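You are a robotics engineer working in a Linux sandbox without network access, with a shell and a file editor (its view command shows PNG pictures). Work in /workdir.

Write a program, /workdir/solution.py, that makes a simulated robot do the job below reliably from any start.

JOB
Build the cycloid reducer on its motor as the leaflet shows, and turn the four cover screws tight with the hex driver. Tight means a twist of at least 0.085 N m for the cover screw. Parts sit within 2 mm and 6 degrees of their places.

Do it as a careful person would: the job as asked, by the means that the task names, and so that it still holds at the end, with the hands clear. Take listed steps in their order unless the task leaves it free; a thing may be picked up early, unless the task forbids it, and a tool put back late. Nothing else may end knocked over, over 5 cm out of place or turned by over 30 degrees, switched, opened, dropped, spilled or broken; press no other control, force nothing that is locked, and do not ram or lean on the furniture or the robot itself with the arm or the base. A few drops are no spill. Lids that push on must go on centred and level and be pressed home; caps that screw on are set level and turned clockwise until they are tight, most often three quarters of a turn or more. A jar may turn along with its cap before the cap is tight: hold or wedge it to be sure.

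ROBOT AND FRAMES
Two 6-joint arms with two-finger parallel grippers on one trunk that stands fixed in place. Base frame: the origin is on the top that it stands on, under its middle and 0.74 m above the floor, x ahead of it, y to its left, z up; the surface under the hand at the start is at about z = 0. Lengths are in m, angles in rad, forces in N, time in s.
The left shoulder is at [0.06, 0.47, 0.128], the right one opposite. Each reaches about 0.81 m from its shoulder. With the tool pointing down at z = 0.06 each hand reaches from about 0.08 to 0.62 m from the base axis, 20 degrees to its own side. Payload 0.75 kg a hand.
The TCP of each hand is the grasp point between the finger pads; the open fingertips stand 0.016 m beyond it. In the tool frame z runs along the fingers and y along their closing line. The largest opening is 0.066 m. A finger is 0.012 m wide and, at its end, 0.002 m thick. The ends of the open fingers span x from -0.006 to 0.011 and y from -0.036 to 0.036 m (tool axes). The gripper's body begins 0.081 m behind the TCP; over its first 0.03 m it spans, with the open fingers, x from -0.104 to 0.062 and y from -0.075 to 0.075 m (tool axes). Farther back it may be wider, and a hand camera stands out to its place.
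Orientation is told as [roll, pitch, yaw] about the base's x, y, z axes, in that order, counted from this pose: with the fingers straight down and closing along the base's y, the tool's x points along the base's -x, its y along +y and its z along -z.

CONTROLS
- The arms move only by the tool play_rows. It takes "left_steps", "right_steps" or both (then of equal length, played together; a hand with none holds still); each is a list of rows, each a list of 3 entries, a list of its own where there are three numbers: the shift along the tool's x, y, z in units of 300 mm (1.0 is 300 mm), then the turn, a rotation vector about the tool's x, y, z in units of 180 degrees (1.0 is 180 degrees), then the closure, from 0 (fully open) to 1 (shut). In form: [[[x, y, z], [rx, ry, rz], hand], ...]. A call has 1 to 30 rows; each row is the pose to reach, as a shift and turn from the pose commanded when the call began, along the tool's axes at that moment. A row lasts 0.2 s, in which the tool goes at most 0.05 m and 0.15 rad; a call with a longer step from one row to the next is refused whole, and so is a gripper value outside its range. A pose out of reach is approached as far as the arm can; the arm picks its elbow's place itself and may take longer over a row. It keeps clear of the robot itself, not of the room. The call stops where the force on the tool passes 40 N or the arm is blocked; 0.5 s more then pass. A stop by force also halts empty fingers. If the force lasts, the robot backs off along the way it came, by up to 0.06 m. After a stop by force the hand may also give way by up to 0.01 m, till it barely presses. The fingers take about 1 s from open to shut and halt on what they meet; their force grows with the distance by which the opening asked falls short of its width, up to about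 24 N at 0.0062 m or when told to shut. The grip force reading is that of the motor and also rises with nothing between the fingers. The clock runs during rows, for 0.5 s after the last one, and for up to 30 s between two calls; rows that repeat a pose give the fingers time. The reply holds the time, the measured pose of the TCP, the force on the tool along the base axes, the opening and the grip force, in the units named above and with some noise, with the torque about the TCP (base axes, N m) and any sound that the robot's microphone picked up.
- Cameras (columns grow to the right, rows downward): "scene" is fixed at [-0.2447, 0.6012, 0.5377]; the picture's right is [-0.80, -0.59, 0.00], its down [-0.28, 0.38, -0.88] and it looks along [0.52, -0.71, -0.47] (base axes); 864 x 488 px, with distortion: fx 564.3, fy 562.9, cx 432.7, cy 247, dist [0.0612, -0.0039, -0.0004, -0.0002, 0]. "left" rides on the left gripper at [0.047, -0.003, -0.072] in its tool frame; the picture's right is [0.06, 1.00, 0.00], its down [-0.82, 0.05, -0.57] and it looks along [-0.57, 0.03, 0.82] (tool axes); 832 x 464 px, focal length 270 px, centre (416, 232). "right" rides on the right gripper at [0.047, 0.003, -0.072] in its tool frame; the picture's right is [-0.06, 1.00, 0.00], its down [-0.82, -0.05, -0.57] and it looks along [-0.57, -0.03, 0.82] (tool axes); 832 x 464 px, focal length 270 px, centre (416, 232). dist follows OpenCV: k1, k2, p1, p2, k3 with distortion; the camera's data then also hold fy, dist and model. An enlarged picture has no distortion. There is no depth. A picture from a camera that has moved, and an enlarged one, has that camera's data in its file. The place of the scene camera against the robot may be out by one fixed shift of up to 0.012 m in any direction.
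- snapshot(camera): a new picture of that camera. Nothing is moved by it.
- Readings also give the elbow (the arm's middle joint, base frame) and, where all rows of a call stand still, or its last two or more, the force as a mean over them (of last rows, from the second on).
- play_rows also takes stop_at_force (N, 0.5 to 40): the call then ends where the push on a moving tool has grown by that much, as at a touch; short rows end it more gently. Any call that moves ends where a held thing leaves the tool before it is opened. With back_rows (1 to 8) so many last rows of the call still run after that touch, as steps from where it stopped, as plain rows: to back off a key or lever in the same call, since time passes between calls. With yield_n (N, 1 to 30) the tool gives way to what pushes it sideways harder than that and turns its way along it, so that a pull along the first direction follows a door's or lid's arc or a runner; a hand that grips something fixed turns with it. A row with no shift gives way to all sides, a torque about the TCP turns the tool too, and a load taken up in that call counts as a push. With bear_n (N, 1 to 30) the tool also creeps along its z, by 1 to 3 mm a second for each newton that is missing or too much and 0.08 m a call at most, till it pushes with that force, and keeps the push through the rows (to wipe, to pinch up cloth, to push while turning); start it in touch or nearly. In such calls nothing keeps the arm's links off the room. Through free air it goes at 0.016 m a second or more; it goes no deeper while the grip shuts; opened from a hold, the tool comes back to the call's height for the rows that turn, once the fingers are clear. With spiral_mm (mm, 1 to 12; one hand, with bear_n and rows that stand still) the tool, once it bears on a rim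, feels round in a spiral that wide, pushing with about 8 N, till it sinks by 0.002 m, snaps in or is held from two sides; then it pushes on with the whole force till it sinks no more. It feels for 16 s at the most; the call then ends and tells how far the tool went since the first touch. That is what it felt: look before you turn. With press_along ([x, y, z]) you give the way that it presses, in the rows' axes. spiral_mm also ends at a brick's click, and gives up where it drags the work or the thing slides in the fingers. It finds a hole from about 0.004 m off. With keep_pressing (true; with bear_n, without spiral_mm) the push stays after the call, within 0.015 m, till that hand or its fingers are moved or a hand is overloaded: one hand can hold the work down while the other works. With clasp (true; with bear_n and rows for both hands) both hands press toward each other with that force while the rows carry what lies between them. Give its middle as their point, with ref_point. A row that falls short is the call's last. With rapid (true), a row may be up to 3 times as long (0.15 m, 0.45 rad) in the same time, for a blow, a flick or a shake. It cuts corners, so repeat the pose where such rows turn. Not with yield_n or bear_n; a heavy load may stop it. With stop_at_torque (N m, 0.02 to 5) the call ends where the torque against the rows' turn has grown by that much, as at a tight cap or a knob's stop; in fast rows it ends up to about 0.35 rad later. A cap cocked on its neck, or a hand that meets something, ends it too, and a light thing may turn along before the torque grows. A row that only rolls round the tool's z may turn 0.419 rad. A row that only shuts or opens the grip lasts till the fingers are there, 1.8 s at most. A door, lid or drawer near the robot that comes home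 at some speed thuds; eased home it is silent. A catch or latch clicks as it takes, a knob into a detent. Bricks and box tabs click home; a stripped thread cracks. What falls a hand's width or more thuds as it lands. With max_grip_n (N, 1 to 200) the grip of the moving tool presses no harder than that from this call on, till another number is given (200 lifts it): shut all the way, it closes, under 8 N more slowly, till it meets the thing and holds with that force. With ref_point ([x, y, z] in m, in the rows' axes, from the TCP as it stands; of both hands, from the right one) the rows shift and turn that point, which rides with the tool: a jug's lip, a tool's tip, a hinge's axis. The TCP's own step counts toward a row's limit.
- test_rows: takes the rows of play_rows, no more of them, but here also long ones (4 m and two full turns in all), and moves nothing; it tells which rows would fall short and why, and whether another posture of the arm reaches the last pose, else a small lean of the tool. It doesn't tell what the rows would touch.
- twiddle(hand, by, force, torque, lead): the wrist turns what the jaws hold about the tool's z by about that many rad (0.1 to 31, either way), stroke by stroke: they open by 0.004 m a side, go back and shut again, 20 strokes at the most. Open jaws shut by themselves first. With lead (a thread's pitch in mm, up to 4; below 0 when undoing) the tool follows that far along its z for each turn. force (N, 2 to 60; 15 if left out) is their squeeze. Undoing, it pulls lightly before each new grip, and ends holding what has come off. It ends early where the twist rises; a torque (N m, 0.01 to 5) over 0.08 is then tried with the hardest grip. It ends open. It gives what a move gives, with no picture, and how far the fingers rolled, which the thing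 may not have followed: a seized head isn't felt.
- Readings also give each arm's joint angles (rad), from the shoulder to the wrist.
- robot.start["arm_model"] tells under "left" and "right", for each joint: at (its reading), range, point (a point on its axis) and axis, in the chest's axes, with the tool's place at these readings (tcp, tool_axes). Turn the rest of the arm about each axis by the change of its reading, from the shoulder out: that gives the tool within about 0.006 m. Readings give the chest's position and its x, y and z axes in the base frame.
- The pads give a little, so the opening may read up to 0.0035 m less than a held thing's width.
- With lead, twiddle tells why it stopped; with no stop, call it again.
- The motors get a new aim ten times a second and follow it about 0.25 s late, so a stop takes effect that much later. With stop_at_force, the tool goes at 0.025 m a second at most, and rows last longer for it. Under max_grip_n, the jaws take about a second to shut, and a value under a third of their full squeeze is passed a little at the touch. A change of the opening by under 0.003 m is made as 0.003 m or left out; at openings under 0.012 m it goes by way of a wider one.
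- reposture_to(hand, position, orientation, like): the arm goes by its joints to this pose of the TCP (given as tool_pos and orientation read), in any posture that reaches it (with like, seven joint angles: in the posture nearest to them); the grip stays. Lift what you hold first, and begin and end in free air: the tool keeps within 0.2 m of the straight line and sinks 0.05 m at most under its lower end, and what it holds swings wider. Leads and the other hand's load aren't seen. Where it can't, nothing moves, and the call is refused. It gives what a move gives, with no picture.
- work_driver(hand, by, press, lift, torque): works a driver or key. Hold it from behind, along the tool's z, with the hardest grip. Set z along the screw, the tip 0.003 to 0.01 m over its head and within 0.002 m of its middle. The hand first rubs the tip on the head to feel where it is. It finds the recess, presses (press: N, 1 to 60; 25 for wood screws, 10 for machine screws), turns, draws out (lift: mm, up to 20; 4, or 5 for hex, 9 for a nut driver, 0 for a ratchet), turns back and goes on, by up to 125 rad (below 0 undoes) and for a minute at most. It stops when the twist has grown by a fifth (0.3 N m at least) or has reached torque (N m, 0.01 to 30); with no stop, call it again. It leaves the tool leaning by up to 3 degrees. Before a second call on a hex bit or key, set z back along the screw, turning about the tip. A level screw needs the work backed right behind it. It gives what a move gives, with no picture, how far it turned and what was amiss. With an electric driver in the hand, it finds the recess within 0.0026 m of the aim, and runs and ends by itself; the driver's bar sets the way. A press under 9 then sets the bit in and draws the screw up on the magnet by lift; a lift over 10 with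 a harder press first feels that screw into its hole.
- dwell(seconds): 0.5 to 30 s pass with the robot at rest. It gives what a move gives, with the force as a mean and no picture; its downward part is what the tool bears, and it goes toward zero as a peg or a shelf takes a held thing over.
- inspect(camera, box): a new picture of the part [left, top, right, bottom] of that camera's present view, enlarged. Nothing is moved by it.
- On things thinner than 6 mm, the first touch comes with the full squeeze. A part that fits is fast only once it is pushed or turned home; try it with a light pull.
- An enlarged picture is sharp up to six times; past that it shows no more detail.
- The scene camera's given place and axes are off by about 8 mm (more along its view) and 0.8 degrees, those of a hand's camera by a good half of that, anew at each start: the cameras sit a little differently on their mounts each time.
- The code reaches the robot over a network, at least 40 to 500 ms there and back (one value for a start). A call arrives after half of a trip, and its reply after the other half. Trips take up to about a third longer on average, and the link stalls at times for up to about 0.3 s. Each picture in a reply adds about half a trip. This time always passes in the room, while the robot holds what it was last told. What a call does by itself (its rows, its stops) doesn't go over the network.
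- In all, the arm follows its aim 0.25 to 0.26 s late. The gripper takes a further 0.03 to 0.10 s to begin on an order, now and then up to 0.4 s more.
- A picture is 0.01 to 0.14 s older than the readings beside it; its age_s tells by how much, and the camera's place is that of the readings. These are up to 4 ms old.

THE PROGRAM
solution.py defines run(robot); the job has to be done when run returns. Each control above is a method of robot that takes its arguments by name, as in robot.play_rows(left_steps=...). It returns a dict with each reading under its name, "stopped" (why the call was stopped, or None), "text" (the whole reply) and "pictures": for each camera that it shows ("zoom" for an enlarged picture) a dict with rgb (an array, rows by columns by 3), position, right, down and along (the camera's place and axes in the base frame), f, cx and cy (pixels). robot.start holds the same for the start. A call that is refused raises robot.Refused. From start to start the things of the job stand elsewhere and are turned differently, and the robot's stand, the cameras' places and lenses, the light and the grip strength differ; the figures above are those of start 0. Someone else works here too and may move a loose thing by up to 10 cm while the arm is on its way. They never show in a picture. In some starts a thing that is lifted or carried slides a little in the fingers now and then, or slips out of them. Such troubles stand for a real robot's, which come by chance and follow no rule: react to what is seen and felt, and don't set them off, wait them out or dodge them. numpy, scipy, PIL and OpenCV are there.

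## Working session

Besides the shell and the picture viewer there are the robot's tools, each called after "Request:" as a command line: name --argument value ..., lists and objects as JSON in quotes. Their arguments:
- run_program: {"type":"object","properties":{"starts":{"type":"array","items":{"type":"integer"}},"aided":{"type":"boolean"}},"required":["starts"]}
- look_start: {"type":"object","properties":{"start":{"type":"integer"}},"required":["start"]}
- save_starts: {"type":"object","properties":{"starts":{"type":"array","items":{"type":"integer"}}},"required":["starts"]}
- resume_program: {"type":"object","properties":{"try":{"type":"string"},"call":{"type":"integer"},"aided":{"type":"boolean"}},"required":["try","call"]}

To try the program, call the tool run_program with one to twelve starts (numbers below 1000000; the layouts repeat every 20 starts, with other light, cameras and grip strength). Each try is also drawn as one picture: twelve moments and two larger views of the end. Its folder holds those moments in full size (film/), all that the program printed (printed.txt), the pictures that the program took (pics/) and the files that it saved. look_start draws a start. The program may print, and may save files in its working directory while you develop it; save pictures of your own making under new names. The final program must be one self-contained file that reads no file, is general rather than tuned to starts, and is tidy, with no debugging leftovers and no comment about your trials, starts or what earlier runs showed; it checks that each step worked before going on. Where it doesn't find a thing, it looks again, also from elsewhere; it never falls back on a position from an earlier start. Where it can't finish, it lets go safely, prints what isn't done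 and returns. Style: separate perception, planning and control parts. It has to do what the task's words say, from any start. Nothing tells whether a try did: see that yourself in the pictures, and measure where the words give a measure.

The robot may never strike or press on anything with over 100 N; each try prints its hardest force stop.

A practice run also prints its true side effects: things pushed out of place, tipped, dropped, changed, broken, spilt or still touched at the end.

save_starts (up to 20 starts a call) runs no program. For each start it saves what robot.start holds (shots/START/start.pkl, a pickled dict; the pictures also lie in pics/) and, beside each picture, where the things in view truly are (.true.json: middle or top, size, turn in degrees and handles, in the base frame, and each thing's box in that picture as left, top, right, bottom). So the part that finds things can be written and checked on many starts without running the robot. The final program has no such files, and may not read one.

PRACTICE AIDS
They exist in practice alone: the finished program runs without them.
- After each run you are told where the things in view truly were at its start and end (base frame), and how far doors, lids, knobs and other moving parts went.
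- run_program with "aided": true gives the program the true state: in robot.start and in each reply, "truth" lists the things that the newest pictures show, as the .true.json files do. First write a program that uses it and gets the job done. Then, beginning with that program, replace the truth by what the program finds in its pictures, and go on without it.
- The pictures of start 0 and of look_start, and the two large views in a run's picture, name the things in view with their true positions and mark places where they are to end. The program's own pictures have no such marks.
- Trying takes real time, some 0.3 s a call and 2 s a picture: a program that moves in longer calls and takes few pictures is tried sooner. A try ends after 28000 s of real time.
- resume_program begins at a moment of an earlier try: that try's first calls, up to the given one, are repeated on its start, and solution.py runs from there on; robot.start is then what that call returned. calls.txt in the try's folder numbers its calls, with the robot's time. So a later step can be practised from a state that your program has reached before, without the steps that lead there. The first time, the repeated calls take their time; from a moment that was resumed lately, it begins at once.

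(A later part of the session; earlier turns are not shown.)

```bash
cd /workdir && cat src/a_math.py src/b_vision.py
```

```text
import collections
import contextlib
import functools
import math

import cv2
import numpy as np
from scipy.ndimage import gaussian_filter1d
from scipy.spatial.transform import Rotation

# ======================================================================================
# Geometry.  A pose is a 4 x 4 matrix; lengths are in m and angles in rad.
# ======================================================================================

MM = 0.001
DEG = math.pi / 180
UP = np.array([0.0, 0.0, 1.0])
FINGERS_DOWN = np.diag([-1.0, 1.0, -1.0])
PAD = np.array([3.0, 0, 14.0]) * MM
HANDLE_PAD = np.array([2.0, 0, 4.0]) * MM
YAWS = np.arange(24) * 15 * DEG


def rot(vector):
    return cv2.Rodrigues(np.asarray(vector, float))[0]


def rot_vector(matrix):
    return Rotation.from_matrix(matrix).as_rotvec()


def rot_y(angle):
    c, s = math.cos(angle), math.sin(angle)
    return np.array([[c, 0, s], [0, 1, 0], [-s, 0, c]])


def rot_z(angle):
    c, s = math.cos(angle), math.sin(angle)
    return np.array([[c, -s, 0], [s, c, 0], [0, 0, 1]])


def pose(position=(0, 0, 0), rotation=None):
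    matrix = np.eye(4)
    matrix[:3, 3] = position
    if rotation is not None:
        matrix[:3, :3] = rotation
    return matrix


def inverse(matrix):
    return pose(-matrix[:3, :3].T @ matrix[:3, 3], matrix[:3, :3].T)


def apply(matrix, points):
    return np.asarray(points, float) @ matrix[:3, :3].T + matrix[:3, 3]


def shifted(matrix, shift):
    return pose(matrix[:3, 3] + shift, matrix[:3, :3])


def turned(matrix, centre, turn):
    """The pose turned about a point by a rotation vector."""
    return pose(centre - rot(turn) @ centre, rot(turn)) @ matrix


def twist_pose(twist):
    return pose(twist[:3], rot(twist[3:]))


def pose_twist(matrix):
    return np.r_[matrix[:3, 3], rot_vector(matrix[:3, :3])]


def difference(goal, start):
    """Shift and turn from one pose to another, along the axes of the frame they are given in."""
    return np.r_[goal[:3, 3] - start[:3, 3], rot_vector(goal[:3, :3] @ start[:3, :3].T)]


def between(start, goal, share):
    step = difference(goal, start) * share
    return pose(start[:3, 3] + step[:3], rot(step[3:]) @ start[:3, :3])


def norm(vector):
    return float(np.linalg.norm(vector))


def unit(vector):
    return np.asarray(vector, float) / max(norm(vector), 1e-12)


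def wrap(angle, period=2 * math.pi):
    return (angle + period / 2) % period - period / 2


def heading(vector):
    return math.atan2(vector[1], vector[0])


def level(angle):
    return np.array([math.cos(angle), math.sin(angle), 0.0])


def angle_between(a, b):
    return math.atan2(norm(np.cross(a, b)), float(np.dot(a, b)))


def turn_onto(a, b):
    """The smallest rotation that takes direction a to direction b."""
    return rot(unit(np.cross(a, b)) * angle_between(a, b))


def hand_rotation(yaw, pitch=0.0):
    """Fingers down, leaning by pitch about their closing line, then turned by yaw."""
    return rot_z(yaw) @ rot_y(pitch) @ FINGERS_DOWN


# ======================================================================================
# Perception: pictures, edge models and their fit
# ======================================================================================


class View:
    """One picture, with the pose of its camera (x right, y down, z along the view)."""

    def __init__(self, picture):
        self.rgb = picture["rgb"]
        self.height, self.width = self.rgb.shape[:2]
        self.f = float(picture["f"])
        self.middle = np.array([picture["cx"], picture["cy"]], float)
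        left, _, right = np.linalg.svd(np.column_stack([picture[k] for k in ("right", "down", "along")]))
        self.camera = pose(picture["position"], left @ right)
        self.blocked = np.zeros((self.height, self.width), np.uint8)
        self._blurred = {}

    def pixels(self, in_camera):
        return self.middle + self.f * in_camera[..., :2] / np.maximum(in_camera[..., 2:], 1e-4)

    def project(self, points):
        return self.pixels(apply(inverse(self.camera), points))

    def ray(self, pixels):
        flat = (np.asarray(pixels, float) - self.middle) / self.f
        return np.concatenate([flat, np.ones_like(flat[..., :1])], -1) @ self.camera[:3, :3].T

    def on_level(self, pixels, height):
        """Where the rays through pixels meet the level plane at this height."""
        ray, eye = self.ray(pixels), self.camera[:3, 3]
        return eye + ray * (height - eye[2]) / np.minimum(ray[..., 2:], -1e-3)

    def shows(self, pixels, margin=3):
        x, y = np.atleast_2d(pixels).T
        inside = (x > margin) & (x < self.width - margin) & (y > margin) & (y < self.height - margin)
        inside[inside] = self.blocked[y[inside].astype(int), x[inside].astype(int)] == 0
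        return inside

    def block(self, pixels, grow=0):
        """Leaves the convex hull of these pixels out of all fits."""
        hull = cv2.convexHull(np.clip(pixels, -2e4, 2e4).astype(np.int32))
        cv2.fillConvexPoly(self.blocked, hull, 1)
        if grow >= 1:
            cv2.polylines(self.blocked, [hull], True, 1, int(2 * grow))

    def colours(self):
        return colour_masks(self)

    def blurred(self, sigma):
        key = round(2 * math.log2(sigma))
        if key not in self._blurred:
            tone = np.sqrt(self.rgb.astype(np.float32) + 12) * 22
            self._blurred[key] = cv2.GaussianBlur(tone, (0, 0), 2 ** (key / 2))
        return self._blurred[key]

    def sample(self, pixels, sigma=0.7):
        at = (pixels - 0.5).astype(np.float32)
        return cv2.remap(self.blurred(sigma), at[..., 0], at[..., 1], cv2.INTER_LINEAR, borderMode=cv2.BORDER_REPLICATE)


class Shape:
    """The edges of a thing in its own frame, and upright cylinders that may hide them.  Given in mm."""

    def __init__(self, spacing=1.0):
        self.spacing = spacing
        self.points, self.tangents = np.zeros((0, 3)), np.zeros((0, 3))
        self.walls, self.solids = [], []

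    def path(self, corners):
        corners = np.asarray(corners, float)
        run = np.r_[0, np.cumsum(np.linalg.norm(np.diff(corners, axis=0), axis=1))]
        count = max(2, round(run[-1] / self.spacing))
        at = (np.arange(count) + 0.5) * run[-1] / count
        points, ahead, behind = (np.column_stack([np.interp(at + step, run, c) for c in corners.T])
                                 for step in (0, 0.2, -0.2))
        self.points = np.vstack([self.points, points * MM])
        self.tangents = np.vstack([self.tangents, (ahead - behind) / 0.4])
        return self

    def ring(self, radius, z, at=(0, 0), arc=(0, 2 * math.pi)):
        angles = np.linspace(*arc, 121)
        return self.path(np.column_stack([at[0] + radius * np.cos(angles), at[1] + radius * np.sin(angles),
                                          np.full(121, z)]))

    def solid(self, radius, low, high, at=(0, 0)):
        self.solids.append(np.array([*at, radius, low, high]) * MM)
        return self

    def cylinder(self, radius, low, high, at=(0, 0)):
        self.walls.append(np.array([*at, radius, low, high]) * MM)
        return self.solid(radius, low, high, at)

    def add(self, other, placement):
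        """Takes in another shape that stands upright at this pose."""
        self.points = np.vstack([self.points, apply(placement, other.points)])
        self.tangents = np.vstack([self.tangents, other.tangents @ placement[:3, :3].T])
        for mine, theirs in ((self.walls, other.walls), (self.solids, other.solids)):
            for x, y, radius, low, high in theirs:
                foot = apply(placement, [x, y, low])
                mine.append(np.array([foot[0], foot[1], radius, foot[2], foot[2] + high - low]))
        return self

    def hides(self, points, eye):
        if not self.solids or not len(points):
            return np.zeros(len(points), bool)
        x, y, radius, low, high = np.array(self.solids).T[:, :, None]
        slack = 0.1 * MM
        way = eye - points
        rise = np.where(np.abs(way[:, 2]) < 1e-9, 1e-9, way[:, 2])
        a, b = (low + slack - points[:, 2]) / rise, (high - slack - points[:, 2]) / rise
        enter, leave = np.maximum(np.minimum(a, b), 0), np.minimum(np.maximum(a, b), 1)
        dx, dy = points[:, 0] - x, points[:, 1] - y
        nearest = -(dx * way[:, 0] + dy * way[:, 1]) / (way[:, 0] ** 2 + way[:, 1] ** 2 + 1e-12)
        nearest = np.minimum(np.maximum(nearest, enter), leave)
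        gap = np.hypot(dx + nearest * way[:, 0], dy + nearest * way[:, 1])
        return ((leave > enter) & (gap < radius - slack)).any(0)

    def edges(self, eye):
        """Points and tangents of the edges and outlines that an eye at this place can see."""
        points, tangents = [self.points], [self.tangents]
        for x, y, radius, low, high in self.walls:
            way = eye[:2] - (x, y)
            if norm(way) > 1.5 * radius:
                heights = np.arange(low + 0.7 * MM, high - 0.4 * MM, self.spacing * MM)
                for side in (-1, 1):
                    rim = (x, y, 0) + radius * level(heading(way) + side * math.acos(radius / norm(way)))
                    points.append(rim + heights[:, None] * UP)
                    tangents.append(np.tile(UP, (len(heights), 1)))
        points, tangents = np.vstack(points), np.vstack(tangents)
        seen = ~self.hides(points, eye)
        return points[seen], tangents[seen]


def visible_edges(view, shape, placement):
    """The shape's edge points that the view shows, with their pixels and normals."""
    local = inverse(view.camera) @ placement
    points, tangents = shape.edges(inverse(local)[:3, 3])
    pixels = view.pixels(apply(local, points))
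    seen = view.shows(pixels) & (apply(local, points)[:, 2] > 0.02)
    points, pixels = points[seen], pixels[seen]
    along = view.pixels(apply(local, points + 0.1 * MM * tangents[seen])) - pixels
    along /= np.linalg.norm(along, axis=1, keepdims=True) + 1e-12
    return points, pixels, along[:, ::-1] * (-1, 1)


def nearest_edges(view, pixels, normals, reach):
    """For each pixel, how far along its normal the likeliest edge lies (nan where there is none)."""
    step = max(0.7, reach / 5)
    offsets = np.arange(-7, 8) * step
    line = pixels[:, None] + offsets[:, None] * normals[:, None]
    along = (normals[:, ::-1] * (-1.5, 1.5))[:, None]
    profile = sum(view.sample(line + k * along, step) for k in (-1, 0, 1)) / 3
    slope = np.linalg.norm(profile[:, 2:] - profile[:, :-2], axis=2)
    before, here, after = slope[:, :-2], slope[:, 1:-1], slope[:, 2:]
    offsets = offsets[2:-2]
    peak = (here >= before) & (here > after) & (here > 5)
    merit = peak * np.sqrt(here) * np.exp(-(offsets / reach) ** 2)
    pick = np.arange(len(pixels)), merit.argmax(1)
    fine = 0.5 * (before[pick] - after[pick]) / np.minimum(before[pick] - 2 * here[pick] + after[pick], -1e-6)
    return np.where(merit[pick] > 0, offsets[pick[1]] + step * fine, np.nan)


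class Fit:
    """A fitted pose, the share of its edges that were found, and the information in it (own frame)."""

    def __init__(self, placement, share=0.0, count=0, information=None):
        self.pose, self.share, self.count = placement, share, count
        self.information = np.zeros((6, 6)) if information is None else information


def fit_edges(views, shape, start, spread, reaches=(2.0, 1.4, 1.0, 0.7, 0.5, 0.35, 0.3), frame=None):
    """Moves the shape from start till its edges lie on those in the views.

    spread tells how far it may shift along, and turn about, the axes of a frame (by default those of the base);
    reaches are the distances (mm) over which the edges are sought, round by round.
    """
    placement, local = start, inverse(pose(start[:3, 3]) if frame is None else frame) @ start
    turn = local[:3, :3]
    scaled = np.block([[turn, np.cross(local[:3, 3], turn.T).T], [0 * turn, turn]]) / np.array(spread)[:, None]
    stiffness = scaled.T @ scaled
    for reach in reaches:
        rows, gaps, noises, count = [], [], [], 0
        for view in views:
            points, pixels, normals = visible_edges(view, shape, placement)
            if not len(points):
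                continue
            local = inverse(view.camera) @ placement
            in_camera = apply(local, points)
            per_mm = view.f * MM / np.median(in_camera[:, 2])
            found = nearest_edges(view, pixels, normals, max(reach * per_mm, 1.6))
            slant = -(normals * in_camera[:, :2]).sum(1) / in_camera[:, 2]
            pull = (np.column_stack([normals, slant]) * view.f / in_camera[:, 2:]) @ local[:3, :3]
            keep = ~np.isnan(found)
            rows.append(np.hstack([pull, np.cross(points, pull)])[keep])
            gaps.append(found[keep])
            noises.append(np.full(keep.sum(), max(reach * per_mm / 3.5, 0.45)))
            count += len(points)
        if sum(map(len, gaps)) < 10:
            return Fit(placement)
        noise = np.concatenate(noises)
        rows, gaps = np.vstack(rows) / noise[:, None], np.concatenate(gaps) / noise
        strayed, step = pose_twist(inverse(start) @ placement), np.zeros(6)
        for width in (3.0, 2.0, 1.5, 1.0, 1.0, 1.0):
            weight = 0.15 / (1 + ((gaps - rows @ step) / width) ** 2)
            information = rows.T @ (rows * weight[:, None])
            step = np.linalg.solve(information + stiffness, rows.T @ (weight * gaps) - stiffness @ strayed)
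        placement = placement @ twist_pose(step)
    return Fit(placement, float((np.abs(gaps - rows @ step) < 1.6).sum() / count), count, information)


def search_edges(view, shape, guesses, reach, grain, keep, level):
    """The best few poses among the guesses, each slid across the view by up to reach."""
    eye = view.camera[:3, 3]
    depth = apply(inverse(view.camera), guesses[0][:3, 3])[2]
    shrink = max(1.0, grain * view.f / depth)
    size = round(view.width / shrink), round(view.height / shrink)
    small = cv2.resize(view.blurred(0.7), size, interpolation=cv2.INTER_AREA)
    gx, gy = (cv2.Sobel(small, cv2.CV_32F, *order) / 4 for order in ((1, 0), (0, 1)))
    free = cv2.resize(view.blocked, size, interpolation=cv2.INTER_NEAREST) == 0
    slope = np.sqrt((gx * gx + gy * gy).sum(2))
    strength = slope / (slope + 12) * free
    doubled = np.arctan2(2 * (gx * gy).sum(2), (gx * gx - gy * gy).sum(2))
    span = max(1, round(reach * view.f / depth / shrink))
    maps = [np.pad(cv2.GaussianBlur(strength * np.cos(doubled - k * math.pi / 4), (0, 0), 0.7), span)
            for k in range(8)]
    results = []
    for guess in guesses:
        _, pixels, normals = visible_edges(view, shape, guess)
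        stride = max(1, len(pixels) // 400)
        cells = (pixels[::stride] * size / (view.width, view.height)).astype(int)
        kinds = np.round(np.arctan2(normals[::stride, 1], normals[::stride, 0]) / (math.pi / 8)).astype(int) % 8
        score = np.zeros((2 * span + 1, 2 * span + 1), np.float32)
        for (x, y), kind in zip(cells, kinds):
            score += maps[kind][y:y + 2 * span + 1, x:x + 2 * span + 1]
        for _ in range(2):
            y, x = np.unravel_index(score.argmax(), score.shape)
            old = view.project(guess[:3, 3])
            new = old + (np.array([x, y]) - span) * shrink
            place = view.on_level(new, guess[2, 3]) if level else eye + unit(view.ray(new)) * norm(guess[:3, 3] - eye)
            results.append((score[y, x] / (len(cells) + 20), pose(place, guess[:3, :3])))
            score[max(0, y - 2):y + 3, max(0, x - 2):x + 3] = -np.inf
    return [placement for _, placement in sorted(results, key=lambda item: -item[0])[:keep]]


def locate(view, shape, guesses, reach, spread, grain=1.0 * MM, keep=3, frame=None, level=False):
    """Searches round the guesses, at their height if level is set, and returns the best fit."""
    starts = search_edges(view, shape, guesses, reach, grain, keep, level)
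    reaches = np.geomspace(2.5 * grain / MM, 0.3, 8)
    return max((fit_edges([view], shape, start, spread, reaches, frame) for start in starts), key=lambda fit: fit.share)
```

```bash
cd /workdir && cat src/c1_parts.py src/c2_spot.py src/c3_fit.py
```

```text
# ======================================================================================
# Perception: the parts of the kit.  The motor's frame lies on its plate, x toward the first pin.
# ======================================================================================

PLATE_HEIGHT = 0.060
PINS = [44 * level(k * 2 * math.pi / 7)[:2] for k in range(7)]
POSTS = [np.array([52.0 * a, 52.0 * b]) for a, b in ((1, 1), (-1, 1), (-1, -1), (1, -1))]


def motor_shape():
    shape = Shape(1.3).cylinder(3, 16, 26).ring(3, 26).ring(2, 27).solid(4, 0, 16)
    for turn in range(4):
        shape.path(np.array([[62.75, -44, 0], [62.75, 44, 0]]) @ rot_z(turn * math.pi / 2))
    for at in PINS:
        shape.ring(3, 0, at).cylinder(3, 0, 20, at).ring(3, 20, at).ring(2, 21, at).solid(2, 19, 21, at)
    for at in POSTS:
        shape.cylinder(9, 0, 25.6, at).solid(6.25, 25, 28, at)
        shape.ring(9, 25.6, at).ring(6.25, 28, at).ring(4.1, 29, at).ring(3.1, 28, at)
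    return shape


def shaft_shape():
    """The motor's D shaft; x points away from its flat."""
    shape = Shape(0.3).solid(3, 16, 26.5).ring(4.9, 15.9, arc=(-2.3, 2.3))
    return shape.path([[-3.5, -3.4, 15.9], [-3.5, 3.4, 15.9]])


def roller_shape():
    return Shape(0.6).cylinder(7, 0.8, 15.2).ring(7, 0.8).ring(7, 15.2).ring(6.2, 16).ring(4, 16).ring(3.2, 15.2)


def cam_shape():
    """x points from the cam's middle away from its bore."""
    shape = Shape(0.6).cylinder(12, 0.3, 16.7).ring(12, 0.3).ring(11.9, 17)
    return shape.ring(5.55, 17, (-3, 0), (-2.37, 2.37)).path([[-7, -3.7, 17], [-7, 3.7, 17]])


def disc_shape():
    """x points at a lobe."""
    turn = np.linspace(0, 2 * math.pi, 241)
    middle, outward = (44 * np.exp(1j * turn) + k * 3 * np.exp(7j * turn) for k in (1, 7))
    rim = middle - 7.5 * outward / np.abs(outward)
    shape = Shape(1.2).cylinder(16, 7.6, 15.9).ring(16, 15.9).ring(12.2, 15.9).solid(33.4, 0, 7.6)
    for height in (0, 7.6):
        shape.path(np.column_stack([rim.real, rim.imag, np.full(len(rim), height)]))
    for way in (level(k * math.pi / 3)[:2] for k in range(6)):
        shape.ring(6.55, 7.6, 24.5 * way).solid(10.4, 0, 7.6, 29 * way)
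    return shape


def flange_shape():
    """x points at a pin."""
    shape = Shape(1.0).solid(29.7, 16.5, 21.3).ring(29.7, 16.5).ring(29.7, 21.3)
    shape.cylinder(12.45, 21.3, 49).ring(12.45, 49).ring(11.45, 50).ring(4.3, 50)
    for k in range(6):
        shape.cylinder(3, 0.5, 16.5, 24.5 * level(k * math.pi / 3)[:2])
    return shape


def bearing_shape():
    return Shape(1.0).cylinder(21, 0.5, 11.4).ring(21, 11.4).ring(18.6, 12).ring(14.75, 12).ring(12.7, 11.6)


def cover_shape():
    """The arms lie on the diagonals, as the posts do."""
    shape = Shape(1.5).cylinder(25, 6.7, 19.8).ring(25, 19.9).ring(22.15, 20)
    for at in POSTS:
        way = heading(at)
        shape.ring(3.4, 6.7, at).ring(10.3, 6.7, at, (way - 1.5, way + 1.5))
        for share in np.linspace(0.4, 1, 6):
            shape.solid(10.2, 0, 6.7, share * at)
        for side in (-1, 1):
            shape.path(np.array([[30, side * 12.25, 6.7], [73, side * 10.3, 6.7]]) @ rot_z(-way))
    return shape


def screw_shape():
    """z runs from the tip to the head."""
    return Shape(0.5).cylinder(2.9, 0.6, 16).cylinder(5, 16, 21.6).ring(2.4, 0).ring(5, 16.1).ring(5, 21.5)


def head_shape():
    """What shows of a screw in its hole."""
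    return Shape(0.4).cylinder(5, 16, 21.5).ring(5, 21.5).ring(3.4, 22).ring(5, 16.1)


def driver_shape():
    """z runs from the tip to the handle, x through a corner of the handle and of the bit."""
    shape = Shape(1.0).solid(13.2, 66, 122).solid(8.4, 60, 125.6).solid(5.6, 52, 60).solid(2.45, 0.7, 52)
    corners = np.array([level(k * math.pi / 3) for k in range(7)])
    for radius, height in ((11.1, 126), (15.4, 122.4), (15.4, 66.5), (6.8, 52), (2.1, 0)):
        shape.path(radius * corners + height * UP)
    for corner in corners[:6]:
        shape.path([radius * corner + height * UP for radius, height in ((6.8, 52), (9.4, 61), (15.4, 66.5), (15.4, 122))])
        shape.path([2.89 * corner + height * UP for height in (0.8, 51)])
    return shape


def slab(low, high, radius, half=(0, 0), at=(0, 0), turn=0.0):
    """An upright block with rounded corners, from mm: its middle as a pose, its half sizes and its rounding."""
    return pose(np.array([*at, (low + high) / 2]) * MM, rot_z(turn)), np.array([*half, (high - low) / 2]) * MM, radius * MM


def slab_points(slabs):
    """Points on the lower and upper rims of these slabs."""
    rim = np.array([level(k * math.pi / 6) for k in range(12)]).round(9)
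    return np.vstack([apply(middle, rim * radius + np.sign(rim) * half * (share, share, 0) + end * half * UP)
                      for middle, half, radius in slabs for end in (-1, 1)
                      for share in ((1, 0.75, 0.5) if half[0] else (1,))])


class Kind:
    """What is known of one kind of part; lengths are given in mm and angles in degrees.

    period is the turn after which it looks the same (0 for a round thing).  The fingers take it where it is
    width across: a standing one with their tips at floor, a lying one at hold.  tilts are those at which it rests.
    """

    def __init__(self, name, count, shape, slabs, period, width, floor, hold=0, tilts=(0,)):
        self.name, self.count, self.shape, self.slabs, self.period = name, count, shape, slabs, period * DEG
        self.width, self.floor, self.hold, self.tilts = width * MM, floor * MM, hold * MM, np.array(tilts) * DEG
        self.points = slab_points(slabs)
        self.height = self.points[:, 2].max()
        self.middle = self.height / 2 * UP
        self.size = np.linalg.norm(self.points - self.middle, axis=1).max()
        self.grain = 0.6 * MM if self.size < 0.025 else 1.2 * MM

    def resting(self, place, yaw, tilt):
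        """Its pose with its middle over a place on a level surface."""
        rotation = rot_z(yaw) @ rot_y(tilt)
        lowest = (self.points @ rotation.T)[:, 2].min()
        return pose(place - (rotation @ self.middle) * (1, 1, 0) - lowest * UP, rotation)

    def turns(self):
        """The turns about its axis that make no difference."""
        return [pose(rotation=rot_z(turn)) for turn in np.arange(0, 6.2, self.period or 15 * DEG)]


ROLLER = Kind("roller", 7, roller_shape(), [slab(0, 16, 7)], 0, 14, 4.5, 11, (0, 90))
CAM = Kind("cam", 1, cam_shape(), [slab(0, 17, 12)], 360, 24, 6, 12)
DISC = Kind("disc", 1, disc_shape(), [slab(0, 7.6, 39.5), slab(0, 16.6, 16)], 60, 32, 9.6)
FLANGE = Kind("flange", 1, flange_shape(), [slab(0, 21.3, 30), slab(0, 50, 12.5)], 60, 25, 31, 40)
BEARING = Kind("bearing", 1, bearing_shape(), [slab(0, 12, 21)], 0, 42, 3)
COVER = Kind("cover", 1, cover_shape(), [slab(0, 6.8, 11.5, (72.5, 0), turn=k * math.pi / 4) for k in (1, 3)]
             + [slab(0, 6.8, 27.5), slab(0, 20, 25)], 90, 50, 9.5)
SCREW = Kind("screw", 4, screw_shape(), [slab(0.5, 16, 3), slab(16, 22, 5)], 0, 10, 16.8, 19, (81.5, 180))
DRIVER = Kind("driver", 1, driver_shape(), [slab(0, 55, 3), slab(52, 66, 9), slab(66, 126, 15.4)], 60, 26.7, 76, 92)
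PARTS = [ROLLER, CAM, DISC, FLANGE, BEARING, COVER, SCREW]


# ======================================================================================
# Perception: the own fingers, and things on the bench by their colours
# ======================================================================================


def finger_outline(opening):
    """For each finger (mm, hand frame): outer root, outer tip, the two inner tips, inner root."""
    corners = np.array([[13.4, 12.9, -8.0], [8.6, 1.5, 17.0], [8.6, 0, 17.0], [-1.25, -0.1, 16.7], [-14.1, 3.5, -18.3]])
    return [(corners + (0, opening / 2 / MM, 0)) * (1, side, 1) for side in (-1, 1)]


def finger_shape(opening):
    shape = Shape(0.8)
    for outer_root, outer_tip, front, back, inner_root in finger_outline(opening):
        for a, b in ((outer_tip, outer_root), (front, back), (back, inner_root)):
            shape.path([a + 0.5 * unit(b - a), b - 0.5 * unit(b - a)])
    return shape


def block_fingers(view, hand, opening):
    for outer_root, outer_tip, front, back, inner_root in finger_outline(opening):
        shoulder = outer_tip + 0.6 * (outer_root - outer_tip)
        root = back + 2.1 * (inner_root - back)
        outward = (0, math.copysign(250, root[1]), 0)
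        corners = np.array([shoulder + outward, shoulder, outer_tip, front, back, root, root + outward])
        view.block(view.project(apply(hand, corners * MM)), grow=view.f / 130)


def colour_masks(view):
    """Which pixels have which colour, judged against the bench's green."""
    tone = np.log(cv2.GaussianBlur(view.rgb.astype(np.float32), (0, 0), 0.8) + 8)
    red, blue, light = tone[..., 0] - tone[..., 1], tone[..., 2] - tone[..., 1], tone[..., 1]
    green = (np.abs(red + blue + 0.26) < 0.13) & (np.abs(red - blue) < 0.22) & (light > 4.3) & (view.blocked == 0)
    bench = [np.median(c[green]) for c in (red, blue, light)] if green.mean() > 0.02 else [-0.12, -0.12, 5.1]
    red, blue, light = red - bench[0], blue - bench[1], light - bench[2]
    hue, chroma = np.degrees(np.arctan2(blue, red)), np.hypot(red, blue)
    masks = {
        "bench": (red + blue < 0.13) & (chroma < 0.2) & (light > -0.9),
        "brass": (np.abs(hue + 73) < 18) & (chroma > 0.35),
        "orange": (np.abs(hue + 40) < 15) & (chroma > 0.5),
        "red": (np.abs(hue + 2) < 18) & (chroma > 0.6),
        "blue": (np.abs(hue - 138) < 25) & (chroma > 0.4),
        "black": (light < -0.85) & (chroma < 0.45),
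        "dark": (light < -0.6) & (chroma < 0.5) & ~((red + blue < 0.1) & (light > -0.85)),
        "pale": (red + blue > 0.14) & (chroma < 0.4) & (light > -0.5),
    }
    masks.update(grey=~masks["bench"] & (chroma < 0.4), ground=masks["bench"] | masks["brass"], dull=~masks["pale"])
    masks["any"] = True
    return {name: (mask & (view.blocked == 0)).astype(np.float32) for name, mask in masks.items()}


def annulus(inner, outer):
    return lambda x, y: (np.hypot(x, y) >= inner) & (np.hypot(x, y) <= outer)


def oblong(low, high, half):
    return lambda x, y: (x >= low) & (x <= high) & (np.abs(y) <= half)


def frame(inside, outside):
    return lambda x, y: outside(x, y) & ~inside(x, y)


def cross(reach, half):
    return lambda x, y: annulus(25, reach)(x, y) & (np.abs(np.abs(x) - np.abs(y)) < half * math.sqrt(2))


def screw_patch(x, y):
    return oblong(-11, 5, 2.3)(x, y) | oblong(5, 10.5, 4.3)(x, y)


# kind: half its size and the grain (mm), the turns to try, the least score, and its patches,
# each with colour, height (mm), region and weight.
PATTERNS = {
    "roller": (17, 1.0, [0], 0.3, [("brass", 16, annulus(4.0, 6.3), 1), ("bench", 8, annulus(12, 16), 1.5)]),
    "cam": (22, 1.5, [0], 0.35, [("red", 17, annulus(7, 11), 1), ("ground", 8, annulus(17, 21), 1)]),
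    "disc": (50, 3.0, [0], 0.4, [("orange", 8, annulus(0, 38), 1), ("ground", 4, annulus(43, 49), 0.5)]),
    "flange": (46, 2.0, [0], 0.3, [("dark", 16, annulus(0, 28), 2), ("ground", 16, annulus(36, 45), 1)]),
    "bearing": (32, 1.5, [0], 0.4, [("grey", 12, annulus(13, 20), 1), ("ground", 6, annulus(26, 31), 1.5),
                                    ("bench", 6, annulus(0, 7), 0.3)]),
    "cover": (84, 3.0, np.arange(0, 90, 6), 0.5, [("blue", 5, cross(80, 8), 1), ("blue", 15, annulus(21, 26), 0.3)]),
    "screw": (20, 1.0, np.arange(0, 360, 15), 0.4,
              [("black", 4, screw_patch, 1), ("ground", 4, frame(oblong(-14, 14, 7), oblong(-18, 18, 11)), 2),
               ("ground", 4, frame(oblong(-11, 2, 4.2), oblong(-11, 2, 6.5)), 0.4)]),
    "driver": (26, 2.0, [0], 0.6, [("red", 128, annulus(8, 13), 1), ("ground", 128, annulus(20, 25), 0.15)]),
    "rack": (102, 2.0, np.arange(0, 180, 3), 0.5,
             [("brass", 16, oblong(-88, 88, 11), 1), ("bench", 8, frame(oblong(-93, 93, 15), oblong(-99, 99, 21)), 0.5)]),
    "leaflet": (240, 5.0, np.arange(-30, 31, 2), 0.3,
                [("pale", 4, oblong(2, 14, 208), 1), ("bench", 0, oblong(-18, -4, 208), 0.5),
                 ("bench", 0, frame(oblong(0, 16, 220), oblong(0, 16, 238)), 1)]),
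    "motor": (104, 4.0, np.arange(0, 90, 10), 0.4, [("pale", 60, oblong(-60, 60, 60), 1), ("dull", 60, annulus(92, 104), 2)]),
}


def bench_window(view, margin):
    """The least and the greatest x and y of the bench that the view shows from steeply enough."""
    eye = view.camera[:3, 3]
    border = view.on_level([(x, y) for x in (0, view.width) for y in (0, view.height)], 0.0)[:, :2]
    return (np.maximum(border.min(0) - margin, eye[:2] - 0.1 - 0.8 * eye[2]),
            np.minimum(border.max(0) + margin, eye[:2] + 0.1 + 0.8 * eye[2]))


def level_map(view, image, height, corner, grain, cells):
    """The image as it lies on a level plane; rows run along y and columns along x."""
    to_world = np.array([[grain, 0, corner[0]], [0, grain, corner[1]], [0, 0, height], [0, 0, 1]])
    lens = np.array([[view.f, 0, view.middle[0] - 0.5], [0, view.f, view.middle[1] - 0.5], [0, 0, 1]])
    to_image = lens @ inverse(view.camera)[:3] @ to_world
    flat = cv2.warpPerspective(image, to_image, cells, flags=cv2.INTER_LINEAR | cv2.WARP_INVERSE_MAP)
    ahead = to_image[2, 0] * np.arange(cells[0]) + to_image[2, 1] * np.arange(cells[1])[:, None] + to_image[2, 2]
    return flat * (ahead > 0).astype(np.float32)


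@functools.cache
def stencils(kind):
    """For each patch of a pattern, its kernels at all the turns."""
    half, grain, turns, _, patches = PATTERNS[kind]
    x, y = np.meshgrid(*[np.arange(-round(half / grain), round(half / grain) + 1) * grain] * 2)
    cos, sin = (f(np.radians(turns))[:, None, None] for f in (np.cos, np.sin))
    regions = [region(x * cos + y * sin, y * cos - x * sin) for _, _, region, _ in patches]
    return [(region / region.sum((1, 2), keepdims=True)).astype(np.float32) for region in regions]


def pattern_score(kind, maps, kernels):
    score = 1
    for layers, kernel, (_, _, _, weight) in zip(maps, kernels, PATTERNS[kind][4]):
        hits, shown = (cv2.filter2D(layer, -1, kernel, borderType=cv2.BORDER_CONSTANT) for layer in layers)
        score = score * np.maximum(hits / np.maximum(shown, 0.8), 0) ** weight
    return score


def spot(views, kind):
    """Places on the bench that look like this kind of thing in the views taken together, as (score, pose)."""
    half, grain, turns, least, patches = PATTERNS[kind]
    size = round(half / grain)
    borders = np.vstack([bench_window(view, half * MM) for view in views])
    corner = borders.min(0)
    cells = tuple(np.maximum((borders.max(0) - corner) / (grain * MM), 4).astype(int).tolist())
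    maps = []
    for colour, height, _, _ in patches:
        hits, shown = (sum(level_map(view, view.colours[name], height * MM, corner, grain * MM, cells) for view in views)
                       for name in (colour, "any"))
        maps.append([hits / np.maximum(shown, 1), np.minimum(shown, 1)])
    kernels = [kernel.mean(0) for kernel in stencils(kind)]
    rough = pattern_score(kind, maps, kernels)
    found = []
    for _ in range(12):
        row, column = np.unravel_index(rough.argmax(), rough.shape)
        if rough[row, column] < least * (0.4 if len(turns) > 1 else 1):
            break
        cv2.circle(rough, (int(column), int(row)), size, 0, -1)
        span = round(1.4 * size)
        top, left = max(0, row - span), max(0, column - span)
        near = [[layer[top:row + span, left:column + span] for layer in layers] for layers in maps]
        scores = np.array([pattern_score(kind, near, kernels) for kernels in zip(*stencils(kind))])
        turn, row, column = np.unravel_index(scores.argmax(), scores.shape)
        place = pose([*(corner + np.array([left + column, top + row]) * grain * MM), 0], rot_z(turns[turn] * DEG))
        if scores.max() > least and all(norm(place[:2, 3] - other[:2, 3]) > 0.6 * half * MM for _, other in found):
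            found.append((float(scores.max()), place))
    return sorted(found, key=lambda item: -item[0])


# ======================================================================================
# Perception: the exact pose of one thing in a close view
# ======================================================================================


def spans(width, step):
    """Values about zero, at most step apart, that cover this width."""
    return np.linspace(-width / 2, width / 2, 1 + 2 * math.ceil(width / 2 / step))


def fit_fingers(view, hand, opening):
    view.blocked[:] = 0
    guesses = [shifted(hand, depth * unit(hand[:3, 3] - view.camera[:3, 3])) for depth in spans(0.024, 0.004)]
    return locate(view, finger_shape(opening), guesses, 0.02, [0.006] * 3 + [0.009] * 3, 0.7 * MM, 4)


def fit_motor(view, shape, guess, reach, sweep):
    """The bare motor.  Only its pins tell its quarter turns apart, so each quarter of the sweep gets its own fit."""
    sight, fits = unit(guess[:3, 3] - view.camera[:3, 3]), []
    for turns in np.array_split(spans(sweep, 0.06), math.ceil(sweep / 1.6)):
        guesses = [shifted(guess, depth * sight) @ pose(rotation=rot_z(turn))
                   for turn in turns for depth in spans(0.8 * reach, 0.01)]
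        fits.append(locate(view, shape, guesses, reach, [0.02] * 3 + [0.1] * 3, 1.5 * MM + reach / 80, 5))
    return max(fits, key=lambda fit: fit.share)


def fit_flat(views, motor):
    """The pose of the D shaft, which may stand at any turn."""
    shape, spread = shaft_shape(), [0.1 * MM] * 3 + [0.001, 0.001, 0.15]
    return max((fit_edges(views, shape, motor @ pose(rotation=rot_z(turn)), spread, (0.5, 0.35, 0.3)) for turn in YAWS),
               key=lambda fit: fit.share)


def fit_resting(view, kind, placement, reach, sweep=0.0):
    """A thing that rests near this pose, turned by up to half the sweep about the vertical."""
    middle = apply(placement, kind.middle)
    turns = sweep > 0 or (kind is not FLANGE and (kind.period > 0 or abs(placement[2, 2]) < 0.9))
    guesses = [turned(placement, middle, turn * UP) for turn in spans(sweep, 8 * DEG)]
    spread = [0.005, 0.005, 0.002, 0.005, 0.005, 0.1 if turns else 0.001]
    return locate(view, kind.shape, guesses, reach, spread, kind.grain, frame=pose(middle))


def fit_fallen(view, kind, placement, reach):
    """A thing that rests near this place in any of the ways that it can."""
    place = np.array([*apply(placement, kind.middle)[:2], apply(placement, kind.points)[:, 2].min()])
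    fits = []
    for tilt in kind.tilts:
        sweep = 2 * math.pi if 0.1 < tilt < 3.0 else kind.period
        fits.append(fit_resting(view, kind, kind.resting(place, heading(placement[:3, 0]), tilt), reach, sweep))
        if fits[-1].share > 0.75:
            break
    return max(fits, key=lambda fit: fit.share)


def fit_held(view, kind, hand, held, play=1.0):
    """A thing between the fingers: it can slide along them and turn about their closing line."""
    pads = hand @ pose(HANDLE_PAD if kind is DRIVER else PAD)
    guesses = [shifted(turned(hand @ held, pads[:3, 3], turn * hand[:3, 1]), depth * hand[:3, 2])
               for turn in spans(0.3 * (play - 1), 0.08) for depth in spans(0.008 * (play - 1), 0.004)]
    spread = [0.001, 0.0005, 0.001, 0.025, 0.04, 0.02] if kind is DRIVER else [0.002, 0.0007, 0.002, 0.025, 0.06, 0.025]
    return locate(view, kind.shape, guesses, 0.003 * play, spread, kind.grain, frame=pads)


def fit_assembly(view, shape, motor):
    return locate(view, shape, [motor], 0.003, [0.002, 0.002, 0.002, 0.01, 0.01, 0.01], keep=2)


def fit_seated(view, kind, seat, heights, play=0.0004):
    """A thing that is on its seat's axis, within play, but perhaps not down."""
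    shape = head_shape() if kind is SCREW else kind.shape
    spread, frame = [play, play, 0.003, 0.02, 0.02, 0.08 if kind.period else 0.001], shifted(seat, kind.middle)
    return max((fit_edges([view], shape, shifted(seat, height * UP), spread, (1.4, 1.0, 0.7, 0.5, 0.35, 0.3), frame)
                for height in heights), key=lambda fit: fit.share)
```

```bash
cd /workdir && cat src/d_chain.py src/d_chain2.py src/e1_plan.py src/e2_scene.py
```

```text
# ======================================================================================
# Planning: the arm's chain of joints
# ======================================================================================


class Chain:
    """Base, shoulder, elbow, forearm roll, wrist pitch and spin, signed as they are read."""

    UPPER, FORE, HAND, BEND = 0.30585, 0.30, 0.1997, 0.196
    LOW = np.array([-3.054, -1.815, 0.035, -3.054, -1.833, -3.054])
    HIGH = np.array([3.054, 1.222, 3.107, 3.054, 2.199, 3.054])
    GIVE = np.array([0, 10.9, 10.5, 40.6, 14.9, 0]) * 1e-3
    FRICTION = np.array([2.4, 3.3, 6.7, 3.1, 3.4, 2.7]) * 1e-3
    LOAD_FRICTION = np.array([0, 0.56, 0.07, 0.2, 0.2, 0])

    def __init__(self, side):
        self.outward = 1 if side == "left" else -1
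        self.shoulder = np.array([0.06, 0.47 * self.outward, 0.128])
        self.signs = np.array([-self.outward, 1, 1, -self.outward, 1, -self.outward])
        self.offsets, self.tip = np.zeros(6), np.zeros(6)

    def frames(self, angles):
        """The hand's pose, and a point on each joint's axis with the direction of that axis."""
        q = np.asarray(angles) * self.signs
        base = rot_z(q[0])
        fore = base @ rot_y(q[1] + q[2])
        rolled = fore @ rot_z(q[3])
        hand = rolled @ rot_y(q[4]) @ rot_z(q[5])
        elbow = self.shoulder + self.UPPER * (base @ rot_y(q[1] + self.BEND))[:, 2]
        wrist = elbow + self.FORE * fore[:, 2]
        points = np.array([self.shoulder, self.shoulder, elbow, wrist, wrist, wrist])
        axes = np.array([UP, base[:, 1], base[:, 1], fore[:, 2], rolled[:, 1], hand[:, 2]]) * self.signs[:, None]
        return pose(wrist + self.HAND * hand[:, 2], hand), points, axes

    def hand(self, angles):
        return self.frames(angles)[0]

    def command(self, angles, senses=0.0, press=0.0, point=(0, 0, 0)):
        """The pose to command so that the soft joints come to these angles, moving in these senses (-1 to 1),
        while this point of the hand presses straight down with a force (N)."""
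        hand, points, axes = self.frames(angles)
        levers = hand[:3, 3] - points + 1.89 * (points[3] - points) - press / 2.3 * (apply(hand, point) - points)
        levers[:2] += 1.82 * (points[2] - points[:2])
        sag = self.GIVE * np.cross(axes, levers)[:, 2]
        return self.hand(angles + sag + senses * (self.FRICTION + self.LOAD_FRICTION * np.abs(sag)))

    def angles(self, hand):
        """The joint angles for a pose of the hand, elbow up; None beyond the arm's length."""
        wrist = hand[:3, 3] - self.HAND * hand[:3, 2] - self.shoulder
        bend = (wrist @ wrist - self.UPPER ** 2 - self.FORE ** 2) / (2 * self.UPPER * self.FORE)
        if abs(bend) >= 1:
            return None
        bend, base = math.acos(bend), heading(wrist)
        lean = math.atan2(math.hypot(*wrist[:2]), wrist[2])
        lean -= math.atan2(self.FORE * math.sin(bend), self.UPPER + self.FORE * math.cos(bend))
        rest = (rot_z(base) @ rot_y(lean + bend)).T @ hand[:3, :3]
        return self.signs * [base, lean - self.BEND, bend + self.BEND, math.atan2(rest[1, 2], rest[0, 2]),
                             math.acos(min(1.0, rest[2, 2])), math.atan2(rest[2, 1], -rest[2, 0])]

    def true_hand(self, angles):
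        """Where the fingers really are at these readings."""
        return self.hand(angles + self.offsets) @ twist_pose(self.tip)

    def reach(self, hand):
        """The readings at which the fingers really have this pose; None where they can't."""
        angles = self.angles(hand @ inverse(twist_pose(self.tip)))
        return None if angles is None else angles - self.offsets


class Calibration:
    """Finds both arms' joint offsets, and the motor's place, from the views that they had of it."""

    ARM_SPREAD = np.r_[1.5, 1.5, 2.0, 3.0, 3.0, 4.0] * DEG, np.r_[[0.7 * MM] * 3, [0.25 * DEG] * 3]
    VIEW_SPREAD = np.r_[[0.25 * MM] * 3, [0.1 * DEG] * 3]

    def __init__(self, chains):
        self.chains, self.sightings, self.motor = chains, [], None

    def count(self, chain):
        return sum(sighting[0] is chain for sighting in self.sightings)

    def add(self, chain, angles, fit):
        """Takes in a fit of the motor that was made with the arm at these angles."""
        if self.motor is None:
            self.motor = pose([*fit.pose[:2, 3], PLATE_HEIGHT], rot_z(heading(fit.pose[:3, 0])))
        spread = np.linalg.inv(fit.information + np.eye(6)) + np.diag(self.VIEW_SPREAD ** 2)
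        self.sightings.append((chain, angles, inverse(chain.true_hand(angles)) @ fit.pose, np.linalg.inv(spread)))
        for width in (1e4, 100, 30, 12):
            self.refine(width)

    def refine(self, width):
        stiffness = np.r_[np.tile(np.concatenate(self.ARM_SPREAD) ** -2.0, 2), 1, 1, 1]
        values = np.concatenate([np.r_[chain.offsets, chain.tip] for chain in self.chains] + [np.zeros(3)])
        matrix, pull = np.diag(stiffness), stiffness * values
        turn = self.motor[:3, :3]
        for chain, angles, in_hand, information in self.sightings:
            hand, points, axes = chain.frames(angles + chain.offsets)
            seen = chain.true_hand(angles) @ in_hand
            miss = pose_twist(inverse(self.motor) @ seen)
            points, axes = np.vstack([points, [hand[:3, 3]] * 3]), np.vstack([axes, hand[:3, :3].T])
            turns = np.hstack([np.cross(axes, seen[:3, 3] - points) @ turn, axes @ turn])
            shifts = np.hstack([hand[:3, :3].T @ turn, np.zeros((3, 3))])
            rows, first = np.zeros((27, 6)), 12 * self.chains.index(chain)
            rows[first:first + 12] = np.vstack([turns[:6], shifts, turns[6:]])
            rows[24:] = -np.eye(6)[[0, 1, 5]]
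            weighted = rows @ information / (1 + miss @ information @ miss / width)
            matrix += weighted @ rows.T
            pull += weighted @ miss
        values -= np.linalg.solve(matrix, pull)
        for index, chain in enumerate(self.chains):
            chain.offsets, chain.tip = values[12 * index:12 * index + 12].reshape(2, 6)
        self.motor = self.motor @ pose([*values[24:26], 0], rot_z(values[26]))


# ======================================================================================
# Planning: keeping clear of things
# ======================================================================================


@functools.lru_cache(64)
def hand_spheres(opening):
    """Spheres (x, y, z, radius; hand frame) that fill the gripper at this opening."""
    spheres = []
    for z in (17, 13, 8, 2, -5, -13, -22, -32, -43, -55, -68):
        back, front, inner, outer = (np.interp(-z, (-17, 8, 50, 81), edge) for edge in (
            (-1.5, -10.5, -25, -25), (8.6, 13.4, 22, 25), (0, 2.5, 5, 5), (1.8, 12.9, 32, 30)))
        spheres += [(x, side * (opening / 2 / MM + y), z, 0 if z > -10 else 3)
                    for x in np.linspace(back, front, 3) for y in (inner, outer) for side in (-1, 1)]
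    spheres += [(x, y, -98, 22) for x in (-4, 24) for y in (-60, -30, 0, 30, 60)]
    spheres += [(47, 0, -92, 17), (-80, 0, -125, 35), (-42, 0, -112, 22), (0, 0, -140, 38), (0, 0, -200, 45)]
    return np.array(spheres) * MM


class Obstacles:
    """The bench top and a set of slabs."""

    def __init__(self, slabs):
        self.middles = np.array([middle for middle, _, _ in slabs])
        self.halves = np.array([half for _, half, _ in slabs])
        self.radii = np.array([radius for _, _, radius in slabs])

    def distances(self, points, chosen=slice(None)):
        """From each chosen slab (rows) to each point (columns)."""
        middles = self.middles[chosen]
        beyond = np.abs((points - middles[:, None, :3, 3]) @ middles[:, :3, :3]) - self.halves[chosen, None]
        x, y, up = np.moveaxis(beyond, 2, 0)
        out = np.hypot(np.maximum(x, 0), np.maximum(y, 0)) + np.minimum(np.maximum(x, y), 0) - self.radii[chosen, None]
        return np.hypot(np.maximum(out, 0), np.maximum(up, 0)) + np.minimum(np.maximum(out, up), 0)

    def gaps(self, points, radii=0.0, bench=True):
        """How much room each of these spheres has, counted up to 0.05 m."""
        middle = points.mean(0)
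        near = self.distances(middle[None])[:, 0] < (np.linalg.norm(points - middle, axis=1) + radii).max() + 0.05
        room = self.distances(points, near).min(0, initial=1.0)
        return np.minimum((np.minimum(room, points[:, 2]) if bench else room) - radii, 0.05)

    def hides(self, point, eye):
        return self.distances(point + np.linspace(0, 1, 60)[:, None] ** 2 * (eye - point)).min() < 0

    def support(self, place):
        """The top of the low block that lies under this place, or else the bench."""
        tops = self.middles[:, 2, 3] + self.halves[:, 2]
        under = [top for k, top in enumerate(tops) if top < 0.07 and self.halves[k, 0] > 0
                 and self.distances(np.array([[*place[:2], top - MM]]), [k])[0, 0] < 0]
        return np.array([*place[:2], max(under, default=0.0)])

    def hand_gaps(self, hand, opening):
        spheres = hand_spheres(round(opening, 3))
        return self.gaps(apply(hand, spheres[:, :3]), spheres[:, 3])

    def arm_gap(self, chain, angles, opening, load=None):
        """The least room of the arm, its hand and the points (hand frame) of what that holds."""
        hand, joints, _ = chain.frames(angles + chain.offsets)
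        forearm = joints[2] + np.linspace(0, 0.85, 6)[:, None] * (joints[3] - joints[2])
        gap = min(self.hand_gaps(hand, opening).min(), self.gaps(forearm, 0.04).min())
        return gap if load is None else min(gap, self.gaps(apply(hand, load)).min())


def strain(chain, angles):
    """0 for an easy posture, growing toward the joints' ends and the singular postures; inf beyond."""
    if angles is None:
        return math.inf
    room = np.r_[angles - chain.LOW, chain.HIGH - angles, angles[2] - chain.BEND - 0.1, angles[4] - 0.15]
    return math.inf if room.min() < 0.08 else float(np.sum(np.maximum(1 - room / 0.5, 0) ** 2))


def row_steps(chain, start, goal, shift=0.04, turn=0.12):
    """The joint angles on the straight way from start to goal, at most this shift and turn apart."""
    hands = [chain.hand(start + share * (goal - start)) for share in np.linspace(0, 1, 7)]
    steps = [difference(a, b) for a, b in zip(hands, hands[1:])]
    count = max(1, math.ceil(6 * max(max(norm(step[:3]) / shift, norm(step[3:]) / turn) for step in steps)))
    return [start + (k + 1) / count * (goal - start) for k in range(count)]


def raised(chain, angles, lift):
    """The posture with the hand lifted, and drawn in toward the shoulder as far as that takes."""
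    hand = shifted(chain.hand(angles), lift * UP)
    inward = unit((chain.shoulder - hand[:3, 3]) * (1, 1, 0))
    for pull in np.arange(0, 0.2, 0.01):
        higher = chain.angles(shifted(hand, pull * inward))
        if strain(chain, higher) < math.inf and np.abs(higher - angles).max() < 1.5:
            return higher
    return angles


def plan_route(obstacles, chain, start, goal, opening, load=None):
    """Corners (joint angles) of a clear way from start to goal, or None."""
    ends = [(chain.hand(end)[:3, 3], obstacles.arm_gap(chain, end, opening, load)) for end in (start, goal)]

    @functools.cache
    def shortfall(a, b):
        worst = 0.0
        for angles in row_steps(chain, np.array(a), np.array(b), 0.012, 0.07):
            place = chain.hand(angles)[:3, 3]
            wanted = min([0.022] + [0.8 * gap - 0.001 + 0.25 * norm(place - end) for end, gap in ends])
            worst = max(worst, wanted - obstacles.arm_gap(chain, angles, opening, load))
            if worst > 0.015:
                break
        return worst

    def length(corners):
        return sum(norm((np.array(b) - a) * (3, 3, 2, 0.7, 1, 0.5)) for a, b in zip(corners, corners[1:]))

    lifts = (0, 0.03, 0.07, 0.12, 0.18)
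    firsts, lasts = ({tuple(raised(chain, end, lift) if lift else end) for lift in lifts} for end in (start, goal))
    middles = [[]] + [[tuple(np.r_[base, -0.35, 1.6, 0, 1.6, (start[5] + goal[5]) / 2])]
                      for base in (start[0], goal[0], (start[0] + goal[0]) / 2, 0.5)]
    routes = sorted(([tuple(start), first, *middle, last, tuple(goal)]
                     for first in firsts for last in lasts for middle in middles), key=length)
    for allowed in (0.0, 0.007, 0.014):
        for corners in routes:
            legs = [(a, b) for a, b in zip(corners, corners[1:]) if a != b]
            if all(shortfall(a, b) <= allowed for a, b in legs):
                return [np.array(b) for _, b in legs]
    return None


# ======================================================================================
# Planning: what stands where
# ======================================================================================

MOTOR_SLABS = ([slab(-60, -49, 2, (84, 64)), slab(-49, 0, 8, (55, 55)), slab(0, 16, 5), slab(0, 27, 3)]
               + [slab(0, 21, 3, at=at) for at in PINS] + [slab(0, 29, 9, at=at) for at in POSTS])
RACK_SLABS = [slab(0, 16, 0, (80, 12)), slab(0, 4, 0, (91, 12))]
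STAND_SLABS = [slab(0, 45, 0, (18, 18)), slab(0, 4, 0, (31, 18))]
LEAFLET_SLABS = [(pose([0.094, 0, 0.121], rot_y(28.5 * DEG)), np.array([0.025, 0.218, 0.154]), 0.0),
                 slab(0, 120, 0, (60, 218), (135, 0))]
UNKNOWN_SLABS = [slab(0, 150, 0, (400, 600), (400, 0)), slab(0, 280, 0, (140, 600), (700, 0))]
ROBOT_SLABS = ([slab(0, 44, 50), slab(0, 102, 36), (pose([-0.093, 0, 0.4], rot_y(-0.3)), np.array([0, 0, 0.33]), 0.02)]
               + [slab(0, high, radius, at=(60, y)) for high, radius in ((24, 110), (104, 86), (155, 54)) for y in (-470, 470)])


STAND_DEPTH = 0.041
TIGHT_HEIGHT = 0.0167

# A part's place in the motor's frame.  The fingers bring it to drop above that, within slack,
# and it may first meet something at entry above there.
Seat = collections.namedtuple("Seat", "kind pose entry slack drop", defaults=(0.0025, 0.0))


def placed(slabs, placement):
    return [(placement @ middle, half, radius) for middle, half, radius in slabs]


class Thing:
    def __init__(self, kind, placement, seated=False):
        self.kind, self.pose, self.seated, self.tight = kind, placement, seated, False

    @property
    def middle(self):
        return apply(self.pose, self.kind.middle)

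    @property
    def top(self):
        return apply(self.pose, self.kind.height * UP)

    @property
    def on_motor(self):
        return self.middle[2] > PLATE_HEIGHT


class Scene:
    """The fixtures, by name, and the loose and the fitted things."""

    SLABS = {"motor": MOTOR_SLABS, "rack": RACK_SLABS, "stand": STAND_SLABS, "leaflet": LEAFLET_SLABS,
             "unknown": UNKNOWN_SLABS}

    def __init__(self):
        self.fixtures, self.things, self.tool, self.shaft = {"unknown": pose()}, [], None, 0.0

    def seated(self, kind):
        return [thing for thing in self.things if thing.kind is kind and thing.seated]

    def loose(self, kind):
        return [thing for thing in self.things if thing.kind is kind and not thing.seated]

    def obstacles(self, without=None, things=True):
        slabs = list(ROBOT_SLABS)
        for name, placement in self.fixtures.items():
            slabs += placed(self.SLABS[name], placement)
        for thing in self.things if things else ():
            if thing is not without:
                slabs += placed(thing.kind.slabs, thing.pose)
        return Obstacles(slabs)

    def next_seat(self, kind):
        count = len(self.seated(kind))
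        if kind is ROLLER:
            return Seat(kind, pose([*PINS[count] * MM, 0]), 0.021)
        if kind is CAM:
            return Seat(kind, pose(0.003 * level(self.shaft), rot_z(self.shaft)), 0.027)
        lobes = rot_z(30 * DEG - self.shaft / 6)
        if kind is DISC:
            return Seat(kind, pose(0.003 * level(self.shaft), lobes), 0.021)
        if kind is FLANGE:
            return Seat(kind, pose(0.0005 * UP, lobes), 0.021)
        if kind is BEARING:
            return Seat(kind, pose(0.022 * UP), 0.005, 0.0025, 0.024)
        if kind is COVER:
            return Seat(kind, pose(0.026 * UP), 0.025, 0.0015)
        return Seat(kind, pose([*POSTS[count] * MM, 0.023]), 0.008, 0.003, 0.002)

    def assembly(self):
        """The shape of the motor with what has been fitted to it, screws apart."""
        shape = motor_shape()
        for thing in self.things:
            if thing.seated and thing.kind not in (SCREW, DRIVER):
                shape.add(thing.kind.shape, inverse(self.fixtures["motor"]) @ thing.pose)
        return shape

    def find_fixtures(self, views):
        """Takes the rack, the leaflet and the driver in its stand from views of the bench; True if all were seen."""
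        names = ["rack", "leaflet"]
        found = {name: spot(views, name) for name in [*names, "driver"]}
        if not all(found.values()):
            return False
        self.fixtures.pop("unknown", None)
        self.fixtures.update({name: found[name][0][1] for name in names})
        place = found["driver"][0][1][:3, 3]
        self.fixtures["stand"] = pose(place, self.fixtures["rack"][:3, :3])
        self.tool = Thing(DRIVER, pose(place + 0.004 * UP), seated=True)
        self.things = [self.tool]
        return True

    def find_parts(self, views):
        """Replaces the loose parts by those that the views of the bench show."""
        self.things = [thing for thing in self.things if thing.seated or thing.on_motor]
        cover, fixed = self.obstacles(), self.obstacles(things=False)
        for kind in PARTS:
            missing = kind.count - sum(thing.kind is kind for thing in self.things)
            for _, found in spot(views, kind.name) if missing else ():
                point = found[:3, 3] + 0.007 * UP
                eyes = [view.camera[:3, 3] for view in views if view.shows(view.project(point))[0]]
                if missing and not all(cover.hides(point, eye) for eye in eyes):
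                    self.things.append(Thing(kind, kind.resting(fixed.support(point), heading(found[:3, 0]), kind.tilts[0])))
                    missing -= 1
```

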